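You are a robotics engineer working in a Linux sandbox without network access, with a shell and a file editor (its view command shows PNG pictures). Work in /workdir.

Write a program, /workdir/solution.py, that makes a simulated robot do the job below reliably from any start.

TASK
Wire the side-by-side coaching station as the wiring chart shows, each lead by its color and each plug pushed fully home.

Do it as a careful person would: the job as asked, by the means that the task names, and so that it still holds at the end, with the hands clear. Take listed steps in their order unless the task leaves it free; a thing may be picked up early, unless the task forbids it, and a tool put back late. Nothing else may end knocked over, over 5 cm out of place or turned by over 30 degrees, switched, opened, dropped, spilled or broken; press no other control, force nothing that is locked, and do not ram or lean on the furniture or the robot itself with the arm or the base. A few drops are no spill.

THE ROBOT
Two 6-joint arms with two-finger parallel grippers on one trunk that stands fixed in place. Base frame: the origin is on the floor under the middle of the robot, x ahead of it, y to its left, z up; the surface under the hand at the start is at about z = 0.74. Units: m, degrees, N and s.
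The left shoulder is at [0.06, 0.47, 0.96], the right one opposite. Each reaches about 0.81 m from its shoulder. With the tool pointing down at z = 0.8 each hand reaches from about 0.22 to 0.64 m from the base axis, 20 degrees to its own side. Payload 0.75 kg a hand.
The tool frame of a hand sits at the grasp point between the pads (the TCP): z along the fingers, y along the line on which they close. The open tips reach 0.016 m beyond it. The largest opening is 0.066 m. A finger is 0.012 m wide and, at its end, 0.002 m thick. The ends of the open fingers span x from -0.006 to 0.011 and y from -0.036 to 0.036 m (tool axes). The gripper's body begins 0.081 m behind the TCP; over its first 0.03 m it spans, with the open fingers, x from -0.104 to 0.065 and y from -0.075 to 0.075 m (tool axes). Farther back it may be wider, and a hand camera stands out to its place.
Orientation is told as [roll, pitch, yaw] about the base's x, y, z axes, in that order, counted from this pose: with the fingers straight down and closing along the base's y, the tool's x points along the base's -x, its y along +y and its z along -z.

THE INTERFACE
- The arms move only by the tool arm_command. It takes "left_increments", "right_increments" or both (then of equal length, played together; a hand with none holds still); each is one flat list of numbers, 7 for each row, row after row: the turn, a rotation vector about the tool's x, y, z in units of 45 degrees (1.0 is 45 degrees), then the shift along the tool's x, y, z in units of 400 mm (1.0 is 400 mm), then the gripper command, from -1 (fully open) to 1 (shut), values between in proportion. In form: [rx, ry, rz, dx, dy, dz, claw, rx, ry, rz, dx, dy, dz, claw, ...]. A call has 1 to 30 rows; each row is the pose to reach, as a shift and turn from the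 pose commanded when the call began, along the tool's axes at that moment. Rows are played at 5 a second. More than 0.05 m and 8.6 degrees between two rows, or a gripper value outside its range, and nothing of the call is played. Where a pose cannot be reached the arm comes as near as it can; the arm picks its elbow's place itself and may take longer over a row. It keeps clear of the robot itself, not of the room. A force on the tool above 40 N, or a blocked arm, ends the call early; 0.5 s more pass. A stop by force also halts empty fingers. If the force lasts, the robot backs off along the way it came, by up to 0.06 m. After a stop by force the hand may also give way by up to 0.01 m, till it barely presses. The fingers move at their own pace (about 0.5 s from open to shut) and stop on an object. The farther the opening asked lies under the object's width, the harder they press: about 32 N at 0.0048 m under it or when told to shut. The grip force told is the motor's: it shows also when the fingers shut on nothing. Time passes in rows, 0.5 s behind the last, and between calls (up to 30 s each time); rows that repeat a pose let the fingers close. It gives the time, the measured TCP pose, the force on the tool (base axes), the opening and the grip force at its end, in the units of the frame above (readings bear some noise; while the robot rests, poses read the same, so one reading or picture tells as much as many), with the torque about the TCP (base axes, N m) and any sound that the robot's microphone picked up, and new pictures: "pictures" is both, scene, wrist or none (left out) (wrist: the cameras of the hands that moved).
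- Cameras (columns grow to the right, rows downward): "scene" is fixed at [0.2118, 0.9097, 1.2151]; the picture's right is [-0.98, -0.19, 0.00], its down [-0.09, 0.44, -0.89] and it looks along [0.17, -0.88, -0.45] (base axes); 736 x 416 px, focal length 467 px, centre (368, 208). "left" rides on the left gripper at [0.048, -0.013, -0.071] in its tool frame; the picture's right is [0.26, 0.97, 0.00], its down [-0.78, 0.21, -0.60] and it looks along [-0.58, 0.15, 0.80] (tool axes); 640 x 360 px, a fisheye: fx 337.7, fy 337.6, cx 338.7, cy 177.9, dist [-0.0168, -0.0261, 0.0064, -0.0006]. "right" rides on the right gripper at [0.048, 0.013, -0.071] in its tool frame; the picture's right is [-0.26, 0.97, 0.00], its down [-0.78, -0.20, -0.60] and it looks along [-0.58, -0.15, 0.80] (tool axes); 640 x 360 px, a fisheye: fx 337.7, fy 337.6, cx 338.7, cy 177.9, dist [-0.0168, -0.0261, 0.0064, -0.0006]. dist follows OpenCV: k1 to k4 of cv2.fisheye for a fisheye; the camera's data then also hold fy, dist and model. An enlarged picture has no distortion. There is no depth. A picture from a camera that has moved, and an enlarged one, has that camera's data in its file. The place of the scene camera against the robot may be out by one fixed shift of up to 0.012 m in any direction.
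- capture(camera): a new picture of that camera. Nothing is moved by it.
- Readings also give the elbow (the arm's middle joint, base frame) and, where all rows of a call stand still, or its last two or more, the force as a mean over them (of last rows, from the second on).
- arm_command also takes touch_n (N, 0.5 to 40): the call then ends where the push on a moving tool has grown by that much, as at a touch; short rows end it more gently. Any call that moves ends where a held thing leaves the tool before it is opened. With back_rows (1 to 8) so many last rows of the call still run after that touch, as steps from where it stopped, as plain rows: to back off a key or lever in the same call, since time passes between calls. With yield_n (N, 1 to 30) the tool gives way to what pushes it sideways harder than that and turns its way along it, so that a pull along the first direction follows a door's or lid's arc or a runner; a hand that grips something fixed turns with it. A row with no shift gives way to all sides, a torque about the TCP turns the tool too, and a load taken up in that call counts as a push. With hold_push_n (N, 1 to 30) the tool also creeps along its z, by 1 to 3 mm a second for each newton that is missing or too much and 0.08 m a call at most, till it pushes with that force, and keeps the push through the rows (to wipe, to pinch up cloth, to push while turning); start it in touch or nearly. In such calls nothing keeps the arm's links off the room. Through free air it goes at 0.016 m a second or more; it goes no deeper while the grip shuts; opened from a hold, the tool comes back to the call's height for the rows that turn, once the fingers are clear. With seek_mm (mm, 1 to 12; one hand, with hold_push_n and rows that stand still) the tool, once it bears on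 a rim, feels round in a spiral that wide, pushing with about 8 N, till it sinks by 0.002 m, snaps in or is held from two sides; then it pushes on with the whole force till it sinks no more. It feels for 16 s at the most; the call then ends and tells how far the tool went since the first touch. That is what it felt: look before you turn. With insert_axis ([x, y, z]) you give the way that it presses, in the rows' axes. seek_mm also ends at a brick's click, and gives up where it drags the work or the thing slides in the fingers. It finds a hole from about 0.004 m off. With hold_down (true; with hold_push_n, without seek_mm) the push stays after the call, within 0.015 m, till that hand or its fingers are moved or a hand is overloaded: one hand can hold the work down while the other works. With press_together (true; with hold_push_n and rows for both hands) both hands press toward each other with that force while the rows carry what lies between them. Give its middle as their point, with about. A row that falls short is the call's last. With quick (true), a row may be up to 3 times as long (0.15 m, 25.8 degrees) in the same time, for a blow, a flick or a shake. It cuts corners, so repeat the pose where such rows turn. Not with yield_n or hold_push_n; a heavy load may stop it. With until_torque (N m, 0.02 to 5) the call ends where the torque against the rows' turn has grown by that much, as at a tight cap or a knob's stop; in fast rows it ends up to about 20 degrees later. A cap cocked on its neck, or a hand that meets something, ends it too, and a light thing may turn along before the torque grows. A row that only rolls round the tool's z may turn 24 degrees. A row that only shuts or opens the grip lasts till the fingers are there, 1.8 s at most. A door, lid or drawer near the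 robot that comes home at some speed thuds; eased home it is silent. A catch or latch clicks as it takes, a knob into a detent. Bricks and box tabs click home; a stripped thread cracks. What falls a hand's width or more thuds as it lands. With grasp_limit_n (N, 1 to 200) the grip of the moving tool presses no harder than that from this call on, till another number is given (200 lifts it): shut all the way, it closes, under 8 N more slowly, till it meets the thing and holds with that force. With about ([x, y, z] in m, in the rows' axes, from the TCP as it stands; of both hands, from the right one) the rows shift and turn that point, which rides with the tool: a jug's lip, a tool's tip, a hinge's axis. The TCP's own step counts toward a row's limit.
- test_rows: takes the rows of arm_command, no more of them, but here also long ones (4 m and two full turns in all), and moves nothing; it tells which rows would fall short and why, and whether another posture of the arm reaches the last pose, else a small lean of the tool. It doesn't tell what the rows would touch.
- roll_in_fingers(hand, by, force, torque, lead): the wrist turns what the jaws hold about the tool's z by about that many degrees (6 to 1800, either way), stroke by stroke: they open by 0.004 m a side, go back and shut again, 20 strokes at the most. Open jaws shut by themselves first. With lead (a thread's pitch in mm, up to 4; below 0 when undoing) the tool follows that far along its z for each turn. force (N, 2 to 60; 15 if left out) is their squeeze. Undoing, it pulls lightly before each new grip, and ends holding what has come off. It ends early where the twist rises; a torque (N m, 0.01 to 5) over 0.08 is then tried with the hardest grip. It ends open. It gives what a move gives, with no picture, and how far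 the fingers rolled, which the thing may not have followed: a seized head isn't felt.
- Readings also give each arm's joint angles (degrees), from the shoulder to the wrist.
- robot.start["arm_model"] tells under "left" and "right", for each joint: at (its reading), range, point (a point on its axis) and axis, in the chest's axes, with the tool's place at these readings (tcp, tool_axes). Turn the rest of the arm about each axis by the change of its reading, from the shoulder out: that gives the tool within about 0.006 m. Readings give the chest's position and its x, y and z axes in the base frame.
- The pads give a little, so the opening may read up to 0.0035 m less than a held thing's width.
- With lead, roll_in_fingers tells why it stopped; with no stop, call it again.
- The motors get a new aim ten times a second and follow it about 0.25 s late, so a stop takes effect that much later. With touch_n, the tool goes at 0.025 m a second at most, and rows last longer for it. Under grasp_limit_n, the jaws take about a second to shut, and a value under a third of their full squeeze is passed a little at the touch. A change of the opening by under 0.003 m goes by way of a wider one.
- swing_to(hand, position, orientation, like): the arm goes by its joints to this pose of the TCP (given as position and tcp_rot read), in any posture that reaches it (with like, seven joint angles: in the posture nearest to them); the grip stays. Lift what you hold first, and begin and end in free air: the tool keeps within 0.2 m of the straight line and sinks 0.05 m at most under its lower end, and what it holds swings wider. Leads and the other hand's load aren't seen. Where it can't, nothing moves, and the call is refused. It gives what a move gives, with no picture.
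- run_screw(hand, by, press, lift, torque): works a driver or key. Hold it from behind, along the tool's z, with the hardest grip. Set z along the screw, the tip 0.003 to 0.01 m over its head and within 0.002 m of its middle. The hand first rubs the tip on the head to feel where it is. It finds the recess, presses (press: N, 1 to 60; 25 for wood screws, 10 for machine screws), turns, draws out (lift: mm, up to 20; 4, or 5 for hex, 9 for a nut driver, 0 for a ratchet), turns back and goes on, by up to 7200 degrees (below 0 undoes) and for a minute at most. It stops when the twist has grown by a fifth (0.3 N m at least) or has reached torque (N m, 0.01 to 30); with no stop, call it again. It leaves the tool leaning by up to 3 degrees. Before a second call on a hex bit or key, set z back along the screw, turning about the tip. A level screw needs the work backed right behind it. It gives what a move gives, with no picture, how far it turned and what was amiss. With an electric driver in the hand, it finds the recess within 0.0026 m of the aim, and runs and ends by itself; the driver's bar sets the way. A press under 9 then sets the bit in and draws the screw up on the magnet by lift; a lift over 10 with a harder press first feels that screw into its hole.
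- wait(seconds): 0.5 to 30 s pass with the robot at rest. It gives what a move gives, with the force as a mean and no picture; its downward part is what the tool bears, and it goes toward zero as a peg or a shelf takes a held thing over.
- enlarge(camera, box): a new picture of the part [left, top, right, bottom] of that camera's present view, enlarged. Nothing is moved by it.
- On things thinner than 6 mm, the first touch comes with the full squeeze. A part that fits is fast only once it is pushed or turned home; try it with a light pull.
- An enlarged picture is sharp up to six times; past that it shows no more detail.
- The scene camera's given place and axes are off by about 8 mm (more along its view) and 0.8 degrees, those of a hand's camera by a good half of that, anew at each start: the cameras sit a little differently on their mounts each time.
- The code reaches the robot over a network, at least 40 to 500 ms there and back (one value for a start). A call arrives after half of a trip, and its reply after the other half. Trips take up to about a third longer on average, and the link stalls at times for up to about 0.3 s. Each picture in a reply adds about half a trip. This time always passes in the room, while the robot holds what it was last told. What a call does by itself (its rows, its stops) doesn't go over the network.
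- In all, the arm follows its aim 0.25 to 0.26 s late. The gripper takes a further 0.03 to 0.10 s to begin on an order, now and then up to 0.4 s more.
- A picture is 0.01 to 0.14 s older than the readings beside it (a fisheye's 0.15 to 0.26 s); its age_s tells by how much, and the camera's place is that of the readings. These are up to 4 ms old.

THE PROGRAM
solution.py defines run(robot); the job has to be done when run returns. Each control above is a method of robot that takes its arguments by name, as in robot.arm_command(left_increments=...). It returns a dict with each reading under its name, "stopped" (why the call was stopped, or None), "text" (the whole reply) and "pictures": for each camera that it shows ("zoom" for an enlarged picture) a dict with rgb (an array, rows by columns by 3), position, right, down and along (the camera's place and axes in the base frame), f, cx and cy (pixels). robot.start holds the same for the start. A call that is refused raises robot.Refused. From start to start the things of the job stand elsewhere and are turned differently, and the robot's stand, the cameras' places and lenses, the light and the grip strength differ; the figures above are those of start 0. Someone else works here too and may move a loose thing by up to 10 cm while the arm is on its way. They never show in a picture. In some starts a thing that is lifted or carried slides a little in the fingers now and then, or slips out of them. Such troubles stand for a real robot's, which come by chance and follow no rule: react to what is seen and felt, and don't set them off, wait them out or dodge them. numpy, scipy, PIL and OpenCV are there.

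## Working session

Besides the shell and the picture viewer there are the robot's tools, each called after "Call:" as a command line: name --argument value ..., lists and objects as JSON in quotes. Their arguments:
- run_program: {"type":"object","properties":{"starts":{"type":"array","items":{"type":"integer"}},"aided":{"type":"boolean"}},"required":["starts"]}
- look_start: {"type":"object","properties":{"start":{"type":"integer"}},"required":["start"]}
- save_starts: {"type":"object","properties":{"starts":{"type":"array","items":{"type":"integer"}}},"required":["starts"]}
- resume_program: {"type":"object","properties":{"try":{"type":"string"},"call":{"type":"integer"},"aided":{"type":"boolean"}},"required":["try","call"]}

Start 0 reads:
t: 0.0
left_position: [0.3789, 0.1783, 0.9969]
left_tcp_rot: [0.5, 0.5, -0.1]
left_force: [1.4, 0.1, 0.0]
left_torque: [-0.02, -0.01, -0.03]
left_finger_gap: 0.066
left_finger_force: 0.1
left_joint angles: [42.4, 15.3, 0.0, 81.7, 0.0, 83.7, 42.3]
left_elbow: [0.1612, 0.3781, 1.234]
right_position: [0.3602, -0.2134, 1.0272]
right_tcp_rot: [-0.4, 0.4, 0.0]
right_force: [0.2, -0.5, 1.0]
right_torque: [0.03, 0.03, -0.02]
right_finger_gap: 0.066
right_finger_force: 0.1
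right_joint angles: [40.6, 7.5, 0.0, 86.9, 0.0, 86.2, 40.5]
right_elbow: [0.1339, -0.406, 1.25]
chest position: [0.0001, -0.0001, 0.9601]
chest axes: [[1.0, -0.0004, 0.0], [0.0004, 1.0, 0.0], [0.0, 0.0, 1.0]]
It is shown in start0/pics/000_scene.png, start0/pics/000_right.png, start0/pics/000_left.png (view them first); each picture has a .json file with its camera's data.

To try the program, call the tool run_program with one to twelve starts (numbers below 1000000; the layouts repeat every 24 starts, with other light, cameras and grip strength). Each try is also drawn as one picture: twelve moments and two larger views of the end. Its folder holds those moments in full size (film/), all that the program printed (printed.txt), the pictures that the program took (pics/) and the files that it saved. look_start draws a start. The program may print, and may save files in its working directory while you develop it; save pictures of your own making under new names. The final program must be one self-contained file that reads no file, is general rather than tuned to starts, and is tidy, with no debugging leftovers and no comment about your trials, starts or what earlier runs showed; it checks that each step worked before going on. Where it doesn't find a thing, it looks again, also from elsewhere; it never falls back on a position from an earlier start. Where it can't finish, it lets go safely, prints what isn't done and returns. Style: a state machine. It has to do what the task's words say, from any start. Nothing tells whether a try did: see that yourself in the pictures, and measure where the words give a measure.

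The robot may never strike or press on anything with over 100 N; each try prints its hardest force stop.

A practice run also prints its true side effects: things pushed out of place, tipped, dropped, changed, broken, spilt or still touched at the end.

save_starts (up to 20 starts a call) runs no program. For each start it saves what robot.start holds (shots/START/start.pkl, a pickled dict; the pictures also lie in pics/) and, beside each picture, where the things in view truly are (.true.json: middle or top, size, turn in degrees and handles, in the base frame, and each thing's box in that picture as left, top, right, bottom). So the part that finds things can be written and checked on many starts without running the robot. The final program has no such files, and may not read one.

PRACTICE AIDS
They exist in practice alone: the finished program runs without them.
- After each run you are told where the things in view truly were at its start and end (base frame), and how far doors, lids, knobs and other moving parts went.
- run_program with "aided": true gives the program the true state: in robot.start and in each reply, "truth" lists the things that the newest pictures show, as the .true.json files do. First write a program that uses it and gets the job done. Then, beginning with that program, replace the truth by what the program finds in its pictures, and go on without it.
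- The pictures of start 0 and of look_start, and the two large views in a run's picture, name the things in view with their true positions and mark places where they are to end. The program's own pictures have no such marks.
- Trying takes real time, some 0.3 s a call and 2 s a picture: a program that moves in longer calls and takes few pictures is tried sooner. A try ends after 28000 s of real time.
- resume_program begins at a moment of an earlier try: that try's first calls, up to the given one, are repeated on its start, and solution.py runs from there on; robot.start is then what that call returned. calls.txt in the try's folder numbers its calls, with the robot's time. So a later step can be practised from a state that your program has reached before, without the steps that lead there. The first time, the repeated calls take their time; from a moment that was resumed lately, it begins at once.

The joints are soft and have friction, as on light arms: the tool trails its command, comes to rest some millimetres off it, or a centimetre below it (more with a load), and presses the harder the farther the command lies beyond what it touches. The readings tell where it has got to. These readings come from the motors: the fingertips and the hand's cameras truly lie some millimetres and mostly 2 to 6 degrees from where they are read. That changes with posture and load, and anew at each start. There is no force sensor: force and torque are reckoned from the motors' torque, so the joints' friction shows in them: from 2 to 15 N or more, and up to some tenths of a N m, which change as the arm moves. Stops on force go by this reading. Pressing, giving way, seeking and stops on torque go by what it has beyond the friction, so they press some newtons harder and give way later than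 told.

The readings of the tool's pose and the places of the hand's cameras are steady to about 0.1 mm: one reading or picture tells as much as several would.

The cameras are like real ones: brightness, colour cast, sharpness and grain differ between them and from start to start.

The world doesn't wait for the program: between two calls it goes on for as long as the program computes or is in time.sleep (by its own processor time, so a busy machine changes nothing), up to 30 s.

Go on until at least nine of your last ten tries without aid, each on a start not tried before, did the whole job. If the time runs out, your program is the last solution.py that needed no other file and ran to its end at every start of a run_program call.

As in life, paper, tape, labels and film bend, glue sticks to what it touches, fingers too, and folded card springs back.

```bash
cd /workdir; ls -laR . | head -50; cat start0/pics/*.json; nproc; free -g
```

```text
.:
total 16
drwxr-xr-x  4 agent agent 4096 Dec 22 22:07 .
drwxr-xr-x 22 root  root  4096 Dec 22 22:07 ..
drwxr-xr-x  2 agent agent 4096 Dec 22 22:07 pics
drwxr-xr-x  3 agent agent 4096 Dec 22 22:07 start0

./pics:
total 8
drwxr-xr-x 2 agent agent 4096 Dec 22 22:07 .
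drwxr-xr-x 4 agent agent 4096 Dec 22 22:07 ..

./start0:
total 12
drwxr-xr-x 3 agent agent 4096 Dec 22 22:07 .
drwxr-xr-x 4 agent agent 4096 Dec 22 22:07 ..
drwxr-xr-x 2 agent agent 4096 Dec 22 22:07 pics

./start0/pics:
total 1172
drwxr-xr-x 2 agent agent   4096 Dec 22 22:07 .
drwxr-xr-x 3 agent agent   4096 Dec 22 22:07 ..
-rw-r--r-- 1 agent agent    275 Jan  1  1970 000_left.json
-rw-r--r-- 1 agent agent 343966 Jan  1  1970 000_left.png
-rw-r--r-- 1 agent agent    278 Jan  1  1970 000_right.json
-rw-r--r-- 1 agent agent 316503 Jan  1  1970 000_right.png
-rw-r--r-- 1 agent agent    199 Jan  1  1970 000_scene.json
-rw-r--r-- 1 agent agent 514453 Jan  1  1970 000_scene.png
{"position": [0.3322, 0.1661, 1.0681], "right": [-0.2528, 0.9675, 0.008], "down": [0.7812, 0.1992, 0.5917], "along": [0.5709, 0.1559, -0.8061], "f": 337.7, "cx": 338.7, "cy": 177.9, "fy": 337.6, "dist": [-0.0168, -0.0261, 0.0064, -0.0006], "model": "fisheye", "age_s": 0.197}{"position": [0.3127, -0.1997, 1.0985], "right": [0.2563, 0.9666, -0.0103], "down": [0.7792, -0.2002, 0.5939], "along": [0.5719, -0.1602, -0.8045], "f": 337.7, "cx": 338.7, "cy": 177.9, "fy": 337.6, "dist": [-0.0168, -0.0261, 0.0064, -0.0006], "model": "fisheye", "age_s": 0.24}{"position": [0.2118, 0.9097, 1.2151], "right": [-0.9808, -0.1948, 0.0], "down": [-0.0874, 0.4399, -0.8938], "along": [0.1741, -0.8766, -0.4485], "f": 466.6, "cx": 368.0, "cy": 208.0, "age_s": 0.031}2
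               total        used        free      shared  buff/cache   available
Mem:               3           0           3           0           0           3
Swap:              0           0           0
```

View /workdir/start0/pics/000_scene.png

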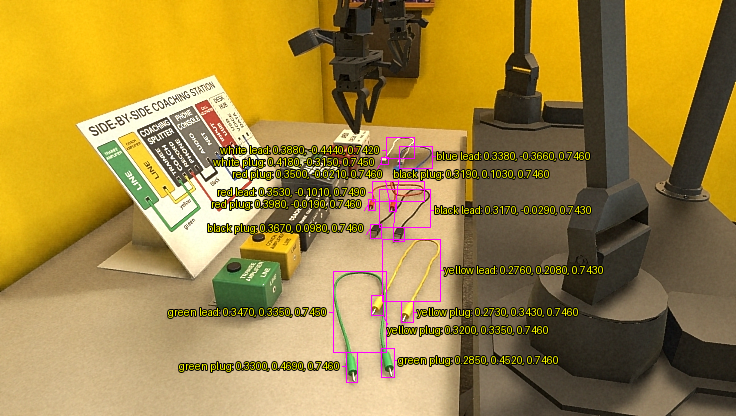

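View /workdir/start0/pics/000_right.png

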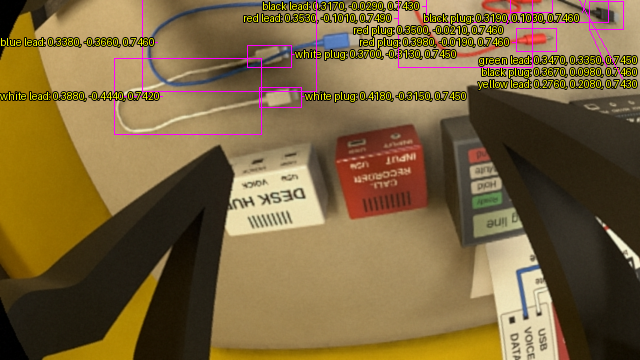

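View /workdir/start0/pics/000_left.png

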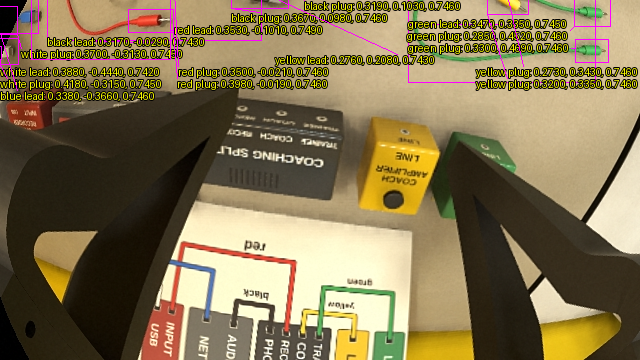

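Call:
save_starts --starts '[0,1,2,3,4,5,6,7,8,9,10,11,12,13,14,15,16,17,18,19]'

```text
shots/0: start.pkl, pics/000_scene.true.json, pics/000_right.true.json, pics/000_left.true.json
shots/1: start.pkl, pics/000_scene.true.json, pics/000_right.true.json, pics/000_left.true.json
shots/2: start.pkl, pics/000_scene.true.json, pics/000_right.true.json, pics/000_left.true.json
shots/3: start.pkl, pics/000_scene.true.json, pics/000_right.true.json, pics/000_left.true.json
shots/4: start.pkl, pics/000_scene.true.json, pics/000_right.true.json, pics/000_left.true.json
shots/5: start.pkl, pics/000_scene.true.json, pics/000_right.true.json, pics/000_left.true.json
shots/6: start.pkl, pics/000_scene.true.json, pics/000_right.true.json, pics/000_left.true.json
shots/7: start.pkl, pics/000_scene.true.json, pics/000_right.true.json, pics/000_left.true.json
shots/8: start.pkl, pics/000_scene.true.json, pics/000_right.true.json, pics/000_left.true.json
shots/9: start.pkl, pics/000_scene.true.json, pics/000_right.true.json, pics/000_left.true.json
shots/10: start.pkl, pics/000_scene.true.json, pics/000_right.true.json, pics/000_left.true.json
shots/11: start.pkl, pics/000_scene.true.json, pics/000_right.true.json, pics/000_left.true.json
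shots/12: start.pkl, pics/000_scene.true.json, pics/000_right.true.json, pics/000_left.true.json
shots/13: start.pkl, pics/000_scene.true.json, pics/000_right.true.json, pics/000_left.true.json
shots/14: start.pkl, pics/000_scene.true.json, pics/000_right.true.json, pics/000_left.true.json
shots/15: start.pkl, pics/000_scene.true.json, pics/000_right.true.json, pics/000_left.true.json
shots/16: start.pkl, pics/000_scene.true.json, pics/000_right.true.json, pics/000_left.true.json
shots/17: start.pkl, pics/000_scene.true.json, pics/000_right.true.json, pics/000_left.true.json
shots/18: start.pkl, pics/000_scene.true.json, pics/000_right.true.json, pics/000_left.true.json
shots/19: start.pkl, pics/000_scene.true.json, pics/000_right.true.json, pics/000_left.true.json
```

Call:
look_start --start 1

```text
t: 0.0
left_position: [0.3408, 0.0975, 1.0394]
left_tcp_rot: [0.6, 0.5, -0.1]
left_force: [-0.1, -0.7, 0.1]
left_torque: [-0.01, 0.03, 0.02]
left_finger_gap: 0.066
left_finger_force: 0.0
left_joint angles: [53.0, 22.6, 0.0, 62.6, 0.0, 95.6, 52.9]
left_elbow: [0.1632, 0.334, 1.214]
right_position: [0.2705, -0.1044, 1.0887]
right_tcp_rot: [-0.5, 0.4, 0.1]
right_force: [0.1, 0.4, -0.2]
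right_torque: [0.0, 0.0, -0.01]
right_finger_gap: 0.066
right_finger_force: 0.0
right_joint angles: [60.0, 13.7, 0.0, 66.6, 0.1, 100.4, 59.9]
right_elbow: [0.124, -0.3591, 1.2369]
chest position: [0.0001, 0.0, 0.9601]
chest axes: [[1.0, -0.0004, 0.0], [0.0004, 1.0, 0.0], [0.0, 0.0, 1.0]]
pictures: runs/002_start1/pics/000_scene.png, runs/002_start1/pics/000_right.png, runs/002_start1/pics/000_left.png
```

```bash
cd /workdir; ls -R shots/0 runs; cat shots/0/pics/*.true.json; python3 -c "
import pickle,pprint
d=pickle.load(open('shots/0/start.pkl','rb'))
for k,v in d.items():
    if k=='pictures':
        for c,p in v.items(): print(c,{a:(b if a!='rgb' else b.shape) for a,b in p.items()})
    else: print(k, v)
"; python3 -c "import cv2,scipy,numpy,sys;print(cv2.__version__,scipy.__version__,numpy.__version__,sys.version)"; pip list 2>/dev/null
```

```text
runs:
002_start1

runs/002_start1:
pics

runs/002_start1/pics:
000_left.json
000_left.png
000_right.json
000_right.png
000_scene.json
000_scene.png

shots/0:
pics
start.pkl

shots/0/pics:
000_left.json
000_left.png
000_left.true.json
000_right.json
000_right.png
000_right.true.json
000_scene.json
000_scene.png
000_scene.true.json
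{"time_s": 0.0, "things": [{"name": "green lead", "centre": [0.347, 0.335, 0.745], "corners": [[0.345, 0.249, 0.743], [0.396, 0.267, 0.742], [0.338, 0.447, 0.746], [0.293, 0.43, 0.746]], "top_z": 0.75, "box": [408, -28, 595, 82]}, {"name": "green plug", "centre": [0.285, 0.452, 0.746], "size": [0.012, 0.012, 0.05], "yaw": 20.0, "tilt": 90, "foot_top_z": [0.74, 0.752], "box": [574, -1, 610, 26]}, {"name": "green plug", "centre": [0.33, 0.469, 0.746], "size": [0.012, 0.012, 0.05], "yaw": 20.0, "tilt": 90, "foot_top_z": [0.74, 0.752], "box": [575, 39, 608, 62]}, {"name": "black lead", "centre": [0.317, -0.029, 0.743], "corners": [[0.315, -0.123, 0.745], [0.364, 0.076, 0.746], [0.317, 0.08, 0.746], [0.278, -0.112, 0.745]], "top_z": 0.747, "box": [47, -126, 261, 40]}, {"name": "black plug", "centre": [0.319, 0.103, 0.746], "size": [0.015, 0.013, 0.049], "yaw": -6.0, "tilt": 90, "foot_top_z": [0.74, 0.753], "box": [242, -67, 300, -40]}, {"name": "black plug", "centre": [0.367, 0.098, 0.746], "size": [0.015, 0.013, 0.049], "yaw": -6.0, "tilt": 90, "foot_top_z": [0.74, 0.753], "box": [231, -20, 288, 8]}, {"name": "white lead", "centre": [0.388, -0.444, 0.742], "corners": [[0.403, -0.536, 0.742], [0.417, -0.336, 0.745], [0.369, -0.333, 0.745], [0.365, -0.534, 0.742]], "top_z": 0.745, "box": [-10, 46, 1, 59]}, {"name": "white plug", "centre": [0.37, -0.313, 0.745], "size": [0.016, 0.01, 0.045], "yaw": -3.0, "tilt": 90, "foot_top_z": [0.74, 0.75], "box": [-3, 6, 17, 34]}, {"name": "white plug", "centre": [0.418, -0.315, 0.745], "size": [0.016, 0.01, 0.045], "yaw": -3.0, "tilt": 90, "foot_top_z": [0.74, 0.75], "box": [-4, 38, 18, 64]}, {"name": "yellow lead", "centre": [0.276, 0.208, 0.743], "corners": [[0.276, 0.113, 0.742], [0.317, 0.313, 0.746], [0.269, 0.32, 0.746], [0.242, 0.12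, 0.742]], "top_z": 0.746, "box": [275, -126, 520, -2]}, {"name": "yellow plug", "centre": [0.273, 0.343, 0.746], "size": [0.012, 0.012, 0.05], "yaw": -9.0, "tilt": 90, "foot_top_z": [0.74, 0.752], "box": [503, -52, 543, -23]}, {"name": "yellow plug", "centre": [0.32, 0.335, 0.746], "size": [0.012, 0.012, 0.05], "yaw": -9.0, "tilt": 90, "foot_top_z": [0.74, 0.752], "box": [487, -13, 528, 14]}, {"name": "red lead", "centre": [0.353, -0.101, 0.749], "corners": [[0.302, -0.156, 0.742], [0.405, -0.126, 0.742], [0.399, -0.042, 0.746], [0.297, -0.108, 0.743]], "top_z": 0.784, "box": [31, -96, 170, 59]}, {"name": "red plug", "centre": [0.35, -0.021, 0.746], "size": [0.012, 0.012, 0.05], "yaw": 2.0, "tilt": 90, "foot_top_z": [0.74, 0.752], "box": [127, -36, 174, -9]}, {"name": "red plug", "centre": [0.398, -0.019, 0.746], "size": [0.012, 0.012, 0.05], "yaw": 2.0, "tilt": 90, "foot_top_z": [0.74, 0.752], "box": [128, 9, 173, 32]}, {"name": "blue lead", "centre": [0.338, -0.366, 0.746], "corners": [[0.357, -0.449, 0.745], [0.37, -0.261, 0.746], [0.322, -0.257, 0.746], [0.304, -0.443, 0.742]], "top_z": 0.754, "box": [-3, -32, 38, 33]}]}{"time_s": 0.0, "things": [{"name": "green lead", "centre": [0.347, 0.335, 0.745], "corners": [[0.345, 0.249, 0.743], [0.396, 0.267, 0.742], [0.338, 0.447, 0.746], [0.293, 0.43, 0.746]], "top_z": 0.75, "box": [647, -17, 686, 53]}, {"name": "green plug", "centre": [0.285, 0.452, 0.746], "size": [0.012, 0.012, 0.05], "yaw": 20.0, "tilt": 90, "foot_top_z": [0.74, 0.752]}, {"name": "green plug", "centre": [0.33, 0.469, 0.746], "size": [0.012, 0.012, 0.05], "yaw": 20.0, "tilt": 90, "foot_top_z": [0.74, 0.752]}, {"name": "black lead", "centre": [0.317, -0.029, 0.743], "corners": [[0.315, -0.123, 0.745], [0.364, 0.076, 0.746], [0.317, 0.08, 0.746], [0.278,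 -0.112, 0.745]], "top_z": 0.747, "box": [426, -75, 608, 22]}, {"name": "black plug", "centre": [0.319, 0.103, 0.746], "size": [0.015, 0.013, 0.049], "yaw": -6.0, "tilt": 90, "foot_top_z": [0.74, 0.753], "box": [586, -37, 624, -4]}, {"name": "black plug", "centre": [0.367, 0.098, 0.746], "size": [0.015, 0.013, 0.049], "yaw": -6.0, "tilt": 90, "foot_top_z": [0.74, 0.753], "box": [589, 1, 623, 29]}, {"name": "white lead", "centre": [0.388, -0.444, 0.742], "corners": [[0.403, -0.536, 0.742], [0.417, -0.336, 0.745], [0.369, -0.333, 0.745], [0.365, -0.534, 0.742]], "top_z": 0.745, "box": [114, 58, 261, 134]}, {"name": "white plug", "centre": [0.37, -0.313, 0.745], "size": [0.016, 0.01, 0.045], "yaw": -3.0, "tilt": 90, "foot_top_z": [0.74, 0.75], "box": [247, 45, 291, 67]}, {"name": "white plug", "centre": [0.418, -0.315, 0.745], "size": [0.016, 0.01, 0.045], "yaw": -3.0, "tilt": 90, "foot_top_z": [0.74, 0.75], "box": [259, 87, 301, 107]}, {"name": "yellow lead", "centre": [0.276, 0.208, 0.743], "corners": [[0.276, 0.113, 0.742], [0.317, 0.313, 0.746], [0.269, 0.32, 0.746], [0.242, 0.12, 0.742]], "top_z": 0.746, "box": [577, -97, 668, -4]}, {"name": "yellow plug", "centre": [0.273, 0.343, 0.746], "size": [0.012, 0.012, 0.05], "yaw": -9.0, "tilt": 90, "foot_top_z": [0.74, 0.752]}, {"name": "yellow plug", "centre": [0.32, 0.335, 0.746], "size": [0.012, 0.012, 0.05], "yaw": -9.0, "tilt": 90, "foot_top_z": [0.74, 0.752]}, {"name": "red lead", "centre": [0.353, -0.101, 0.749], "corners": [[0.302, -0.156, 0.742], [0.405, -0.126, 0.742], [0.399, -0.042, 0.746], [0.297, -0.108, 0.743]], "top_z": 0.784, "box": [398, -56, 532, 67]}, {"name": "red plug", "centre": [0.35, -0.021, 0.746], "size": [0.012, 0.012, 0.05], "yaw": 2.0, "tilt": 90, "foot_top_z": [0.74, 0.752], "box": [510, -15, 552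, 12]}, {"name": "red plug", "centre": [0.398, -0.019, 0.746], "size": [0.012, 0.012, 0.05], "yaw": 2.0, "tilt": 90, "foot_top_z": [0.74, 0.752], "box": [516, 28, 556, 51]}, {"name": "blue lead", "centre": [0.338, -0.366, 0.746], "corners": [[0.357, -0.449, 0.745], [0.37, -0.261, 0.746], [0.322, -0.257, 0.746], [0.304, -0.443, 0.742]], "top_z": 0.754, "box": [142, -3, 316, 91]}]}{"time_s": 0.0, "things": [{"name": "green lead", "centre": [0.347, 0.335, 0.745], "corners": [[0.345, 0.249, 0.743], [0.396, 0.267, 0.742], [0.338, 0.447, 0.746], [0.293, 0.43, 0.746]], "top_z": 0.75, "box": [333, 271, 386, 352]}, {"name": "green plug", "centre": [0.285, 0.452, 0.746], "size": [0.012, 0.012, 0.05], "yaw": 20.0, "tilt": 90, "foot_top_z": [0.74, 0.752], "box": [381, 348, 394, 377]}, {"name": "green plug", "centre": [0.33, 0.469, 0.746], "size": [0.012, 0.012, 0.05], "yaw": 20.0, "tilt": 90, "foot_top_z": [0.74, 0.752], "box": [346, 352, 357, 382]}, {"name": "black lead", "centre": [0.317, -0.029, 0.743], "corners": [[0.315, -0.123, 0.745], [0.364, 0.076, 0.746], [0.317, 0.08, 0.746], [0.278, -0.112, 0.745]], "top_z": 0.747, "box": [379, 189, 430, 227]}, {"name": "black plug", "centre": [0.319, 0.103, 0.746], "size": [0.015, 0.013, 0.049], "yaw": -6.0, "tilt": 90, "foot_top_z": [0.74, 0.753], "box": [393, 227, 404, 241]}, {"name": "black plug", "centre": [0.367, 0.098, 0.746], "size": [0.015, 0.013, 0.049], "yaw": -6.0, "tilt": 90, "foot_top_z": [0.74, 0.753], "box": [370, 224, 381, 238]}, {"name": "white lead", "centre": [0.388, -0.444, 0.742], "corners": [[0.403, -0.536, 0.742], [0.417, -0.336, 0.745], [0.369, -0.333, 0.745], [0.365, -0.534, 0.742]], "top_z": 0.745, "box": [386, 137, 414, 158]}, {"name": "white plug", "centre": [0.37, -0.313, 0.745], "size": [0.016, 0.01, 0.045],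 "yaw": -3.0, "tilt": 90, "foot_top_z": [0.74, 0.75]}, {"name": "white plug", "centre": [0.418, -0.315, 0.745], "size": [0.016, 0.01, 0.045], "yaw": -3.0, "tilt": 90, "foot_top_z": [0.74, 0.75], "box": [381, 157, 388, 164]}, {"name": "yellow lead", "centre": [0.276, 0.208, 0.743], "corners": [[0.276, 0.113, 0.742], [0.317, 0.313, 0.746], [0.269, 0.32, 0.746], [0.242, 0.12, 0.742]], "top_z": 0.746, "box": [382, 239, 440, 301]}, {"name": "yellow plug", "centre": [0.273, 0.343, 0.746], "size": [0.012, 0.012, 0.05], "yaw": -9.0, "tilt": 90, "foot_top_z": [0.74, 0.752], "box": [401, 301, 413, 322]}, {"name": "yellow plug", "centre": [0.32, 0.335, 0.746], "size": [0.012, 0.012, 0.05], "yaw": -9.0, "tilt": 90, "foot_top_z": [0.74, 0.752], "box": [371, 295, 383, 315]}, {"name": "red lead", "centre": [0.353, -0.101, 0.749], "corners": [[0.302, -0.156, 0.742], [0.405, -0.126, 0.742], [0.399, -0.042, 0.746], [0.297, -0.108, 0.743]], "top_z": 0.784, "box": [372, 181, 424, 201]}, {"name": "red plug", "centre": [0.35, -0.021, 0.746], "size": [0.012, 0.012, 0.05], "yaw": 2.0, "tilt": 90, "foot_top_z": [0.74, 0.752], "box": [389, 200, 396, 211]}, {"name": "red plug", "centre": [0.398, -0.019, 0.746], "size": [0.012, 0.012, 0.05], "yaw": 2.0, "tilt": 90, "foot_top_z": [0.74, 0.752], "box": [368, 199, 375, 210]}, {"name": "blue lead", "centre": [0.338, -0.366, 0.746], "corners": [[0.357, -0.449, 0.745], [0.37, -0.261, 0.746], [0.322, -0.257, 0.746], [0.304, -0.443, 0.742]], "top_z": 0.754, "box": [399, 146, 432, 168]}]}stopped None
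text t: 0.0
left_position: [0.3789, 0.1783, 0.9969]
left_tcp_rot: [0.5, 0.5, -0.1]
left_force: [1.4, 0.1, 0.0]
left_torque: [-0.02, -0.01, -0.03]
left_finger_gap: 0.066
left_finger_force: 0.1
left_joint angles: [42.4, 15.3, 0.0, 81.7, 0.0, 83.7, 42.3]
left_elbow: [0.1612, 0.3781, 1.234]
right_position: [0.3602, -0.2134, 1.0272]
right_tcp_rot: [-0.4, 0.4, 0.0]
right_force: [0.2, -0.5, 1.0]
right_torque: [0.03, 0.03, -0.02]
right_finger_gap: 0.066
right_finger_force: 0.1
right_joint angles: [40.6, 7.5, 0.0, 86.9, 0.0, 86.2, 40.5]
right_elbow: [0.1339, -0.406, 1.25]
chest position: [0.0001, -0.0001, 0.9601]
chest axes: [[1.0, -0.0004, 0.0], [0.0004, 1.0, 0.0], [0.0, 0.0, 1.0]]
t 0.0
left_position [0.3789, 0.1783, 0.9969]
left_tcp_rot [0.5, 0.5, -0.1]
left_force [1.4, 0.1, 0.0]
left_torque [-0.02, -0.01, -0.03]
left_finger_gap 0.066
left_finger_force 0.1
left_joint angles [42.4, 15.3, 0.0, 81.7, 0.0, 83.7, 42.3]
left_elbow [0.1612, 0.3781, 1.234]
right_position [0.3602, -0.2134, 1.0272]
right_tcp_rot [-0.4, 0.4, 0.0]
right_force [0.2, -0.5, 1.0]
right_torque [0.03, 0.03, -0.02]
right_finger_gap 0.066
right_finger_force 0.1
right_joint angles [40.6, 7.5, 0.0, 86.9, 0.0, 86.2, 40.5]
right_elbow [0.1339, -0.406, 1.25]
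chest position [0.0001, -0.0001, 0.9601]
chest axes [[1.0, -0.0004, 0.0], [0.0004, 1.0, 0.0], [0.0, 0.0, 1.0]]
scene {'position': array([0.2118, 0.9097, 1.2151]), 'right': array([-0.9808, -0.1948,  0.    ]), 'down': array([-0.0874,  0.4399, -0.8938]), 'along': array([ 0.1741, -0.8766, -0.4485]), 'f': 466.6, 'cx': 368.0, 'cy': 208.0, 'age_s': 0.031, 'rgb': (416, 736, 3)}
right {'position': array([ 0.3127, -0.1997,  1.0985]), 'right': array([ 0.2563,  0.9666, -0.0103]), 'down': array([ 0.7792, -0.2002,  0.5939]), 'along': array([ 0.5719, -0.1602, -0.8045]), 'f': 337.7, 'cx': 338.7, 'cy': 177.9, 'fy': 337.6, 'dist': array([-0.0168, -0.0261,  0.0064, -0.0006]), 'model': 'fisheye', 'age_s': 0.24, 'rgb': (360, 640, 3)}
left {'position': array([0.3322, 0.1661, 1.0681]), 'right': array([-0.2528,  0.9675,  0.008 ]), 'down': array([0.7812, 0.1992, 0.5917]), 'along': array([ 0.5709,  0.1559, -0.8061]), 'f': 337.7, 'cx': 338.7, 'cy': 177.9, 'fy': 337.6, 'dist': array([-0.0168, -0.0261,  0.0064, -0.0006]), 'model': 'fisheye', 'age_s': 0.197, 'rgb': (360, 640, 3)}
arm_model {'left': {'at': [42.44, 15.32, 0.0, 81.74, 0.03, 83.69, 42.29], 'range': [[-175.0, 175.0], [-104.0, 70.0], [0.0, 0.0], [2.0, 178.0], [-175.0, 175.0], [-105.0, 126.0], [-175.0, 175.0]], 'point': [[0.06, 0.47, -0.048], [0.06, 0.47, 0.0], [0.06, 0.47, 0.0], [0.1609, 0.3778, 0.2736], [0.3074, 0.2438, 0.2491], [0.3806, 0.1769, 0.2368], [0.3796, 0.1778, 0.132]], 'axis': [[0.0, 0.0, -1.0], [0.6748, 0.738, 0.0], [0.0, 0.0, 0.0], [0.6748, 0.738, 0.0], [-0.7325, 0.6696, 0.1228], [0.6747, 0.7381, -0.0005], [0.0099, -0.0084, 0.9999]], 'slides': [False, False, False, False, False, False, False], 'tcp': [0.3787, 0.1786, 0.037], 'tool_axes': [[-1.0, 0.0017, 0.0091], [0.0018, 1.0, 0.0084], [-0.0091, 0.0084, -0.9999]]}, 'right': {'at':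 [40.57, 7.5, 0.0, 86.88, 0.0, 86.24, 40.45], 'range': [[-175.0, 175.0], [-104.0, 70.0], [0.0, 0.0], [2.0, 178.0], [-175.0, 175.0], [-105.0, 126.0], [-175.0, 175.0]], 'point': [[0.06, -0.47, -0.0481], [0.06, -0.47, 0.0], [0.06, -0.47, 0.0], [0.1346, -0.4061, 0.2897], [0.2861, -0.2764, 0.2744], [0.3618, -0.2116, 0.2668], [0.361, -0.2123, 0.162]], 'axis': [[0.0, 0.0, 1.0], [-0.6503, 0.7596, 0.0], [0.0, 0.0, 0.0], [-0.6503, 0.7596, 0.0], [0.7574, 0.6484, -0.0764], [-0.6503, 0.7596, 0.0], [-0.0082, -0.007, -0.9999]], 'slides': [False, False, False, False, False, False, False], 'tcp': [0.3603, -0.213, 0.067], 'tool_axes': [[-1.0, -0.0012, 0.0075], [-0.0012, 1.0, -0.007], [-0.0075, -0.007, -0.9999]]}}
4.12.0 1.16.1 2.3.5 3.13.15 (main, Aug  5 2026, 12:25:43) [GCC 15.3.0]
```

Call:
save_starts --starts '[20,21,22,23]'

```text
shots/20: start.pkl, pics/000_scene.true.json, pics/000_right.true.json, pics/000_left.true.json
shots/21: start.pkl, pics/000_scene.true.json, pics/000_right.true.json, pics/000_left.true.json
shots/22: start.pkl, pics/000_scene.true.json, pics/000_right.true.json, pics/000_left.true.json
shots/23: start.pkl, pics/000_scene.true.json, pics/000_right.true.json, pics/000_left.true.json
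```

```bash
cd /workdir; mkdir -p v; python3 -c "
import pickle,numpy as np,cv2
for g in range(4):
    ims=[]
    for s in range(g*6,g*6+6):
        d=pickle.load(open(f'shots/{s}/start.pkl','rb'))
        im=d['pictures']['scene']['rgb'][:,:,::-1].copy()
        cv2.putText(im,str(s),(5,25),0,1,(255,255,255),2)
        ims.append(im); print(s,d['pictures']['scene']['position'],d['pictures']['scene']['f'],im.shape,d['left_position'],d['right_position'],d['chest position'], d['pictures']['left']['f'],d['pictures']['left']['cx'],d['pictures']['left']['dist'])
    cv2.imwrite(f'v/sc{g}.png',np.vstack([np.hstack(ims[i:i+2]) for i in (0,2,4)]))
"
```

```text
0 [0.2118 0.9097 1.2151] 466.6 (416, 736, 3) [0.3789, 0.1783, 0.9969] [0.3602, -0.2134, 1.0272] [0.0001, -0.0001, 0.9601] 337.7 338.7 [-0.0168 -0.0261  0.0064 -0.0006]
1 [ 0.0295 -0.6831  1.228 ] 460.3 (416, 736, 3) [0.3408, 0.0975, 1.0394] [0.2705, -0.1044, 1.0887] [0.0001, 0.0, 0.9601] 337.7 338.7 [-0.0168 -0.0261  0.0064 -0.0006]
2 [ 0.1108 -0.7439  1.1997] 452.4 (416, 736, 3) [0.3744, 0.1868, 0.997] [0.3272, -0.1361, 1.0596] [-0.0001, -0.0001, 0.96] 337.7 338.7 [-0.0168 -0.0261  0.0064 -0.0006]
3 [ 0.2848 -0.7178  1.094 ] 483.1 (416, 736, 3) [0.3516, 0.2274, 1.0714] [0.2873, -0.0384, 1.041] [-0.0001, -0.0001, 0.9599] 337.7 338.7 [-0.0168 -0.0261  0.0064 -0.0006]
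4 [ 0.2009 -0.7015  1.1225] 469.1 (416, 736, 3) [0.4138, 0.2663, 1.0306] [0.3374, -0.1068, 1.0324] [0.0001, 0.0, 0.96] 337.7 338.7 [-0.0168 -0.0261  0.0064 -0.0006]
5 [ 0.2284 -0.725   1.1139] 475.1 (416, 736, 3) [0.2974, 0.193, 1.1014] [0.352, -0.0316, 0.973] [0.0001, -0.0003, 0.96] 337.7 338.7 [-0.0168 -0.0261  0.0064 -0.0006]
6 [ 0.2078 -1.1292  1.1206] 571.5 (416, 736, 3) [0.322, 0.1472, 1.0666] [0.3355, -0.113, 1.0268] [0.0, 0.0001, 0.9602] 337.7 338.7 [-0.0168 -0.0261  0.0064 -0.0006]
7 [ 0.1533 -0.7134  1.127 ] 475.6 (416, 736, 3) [0.3155, 0.1614, 1.0655] [0.2858, -0.0488, 1.0524] [-0.0001, 0.0001, 0.9601] 337.7 338.7 [-0.0168 -0.0261  0.0064 -0.0006]
8 [0.1978 0.8035 1.2372] 462.7 (416, 736, 3) [0.3516, 0.039, 0.9716] [0.3941, -0.3589, 1.0517] [-0.0, -0.0001, 0.9601] 337.7 338.7 [-0.0168 -0.0261  0.0064 -0.0006]
9 [ 0.2348 -0.8007  1.1106] 478.2 (416, 736, 3) [0.3294, 0.1305, 1.0591] [0.331, -0.1249, 1.0078] [-0.0, -0.0001, 0.9601] 337.7 338.7 [-0.0168 -0.0261  0.0064 -0.0006]
10 [ 0.0818 -0.6788  1.2261] 489.0 (416, 736, 3) [0.3685, 0.1972, 1.0245] [0.3372, -0.1061, 0.9732] [0.0, -0.0001, 0.96] 337.7 338.7 [-0.0168 -0.0261  0.0064 -0.0006]
11 [ 0.007  -0.7851  1.191 ] 475.5 (416, 736, 3) [0.3476, 0.0652, 0.9725] [0.4018, -0.3153, 1.0205] [-0.0001, -0.0001, 0.9599] 337.7 338.7 [-0.0168 -0.0261  0.0064 -0.0006]
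12 [ 0.2861 -0.8555  1.0751] 490.0 (416, 736, 3) [0.3316, 0.1238, 1.0195] [0.3623, -0.2086, 1.0115] [-0.0001, -0.0001, 0.96] 337.7 338.7 [-0.0168 -0.0261  0.0064 -0.0006]
13 [0.1007 0.8338 1.0623] 528.1 (416, 736, 3) [0.2866, 0.0468, 1.0561] [0.3079, -0.3183, 1.0599] [0.0, -0.0001, 0.96] 337.7 338.7 [-0.0168 -0.0261  0.0064 -0.0006]
14 [ 0.094  -0.7976  1.0816] 493.6 (416, 736, 3) [0.3417, 0.0916, 0.9734] [0.2687, -0.1092, 1.0691] [-0.0, -0.0001, 0.96] 337.7 338.7 [-0.0168 -0.0261  0.0064 -0.0006]
15 [ 0.0553 -0.808   1.2256] 498.9 (416, 736, 3) [0.2626, 0.124, 1.0952] [0.3276, -0.1342, 1.0236] [-0.0, -0.0001, 0.96] 337.7 338.7 [-0.0168 -0.0261  0.0064 -0.0006]
16 [0.0898 0.8066 1.1366] 483.3 (416, 736, 3) [0.3405, 0.0977, 0.9732] [0.3738, -0.2661, 0.9958] [-0.0002, -0.0, 0.96] 337.7 338.7 [-0.0168 -0.0261  0.0064 -0.0006]
17 [ 0.0858 -0.7107  1.2234] 487.0 (416, 736, 3) [0.3201, 0.1528, 1.0254] [0.2727, -0.0983, 1.0741] [0.0002, 0.0001, 0.96] 337.7 338.7 [-0.0168 -0.0261  0.0064 -0.0006]
18 [ 0.0821 -0.7983  1.06  ] 505.2 (416, 736, 3) [0.2666, 0.1151, 1.065] [0.2634, -0.1213, 1.0862] [-0.0002, -0.0002, 0.9598] 337.7 338.7 [-0.0168 -0.0261  0.0064 -0.0006]
19 [ 0.1916 -0.7697  1.2196] 466.9 (416, 736, 3) [0.3605, 0.2126, 1.0475] [0.3304, -0.1263, 1.0129] [0.0001, -0.0, 0.9599] 337.7 338.7 [-0.0168 -0.0261  0.0064 -0.0006]
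20 [0.1912 0.8866 1.246 ] 492.6 (416, 736, 3) [0.37, 0.1955, 1.0189] [0.3914, -0.1464, 0.9737] [0.0001, 0.0001, 0.9601] 337.7 338.7 [-0.0168 -0.0261  0.0064 -0.0006]
21 [ 0.0746 -0.7183  1.272 ] 438.8 (416, 736, 3) [0.318, 0.1557, 1.0533] [0.2647, -0.1183, 1.0732] [0.0001, 0.0002, 0.96] 337.7 338.7 [-0.0168 -0.0261  0.0064 -0.0006]
22 [ 0.0778 -0.7583  1.0637] 540.8 (416, 736, 3) [0.3285, 0.1322, 1.0068] [0.3528, -0.2246, 1.0503] [-0.0, 0.0001, 0.9599] 337.7 338.7 [-0.0168 -0.0261  0.0064 -0.0006]
23 [ 0.122  -0.853   1.1939] 533.5 (416, 736, 3) [0.3475, 0.0681, 1.0136] [0.3692, -0.332, 1.0475] [-0.0001, 0.0002, 0.96] 337.7 338.7 [-0.0168 -0.0261  0.0064 -0.0006]
```

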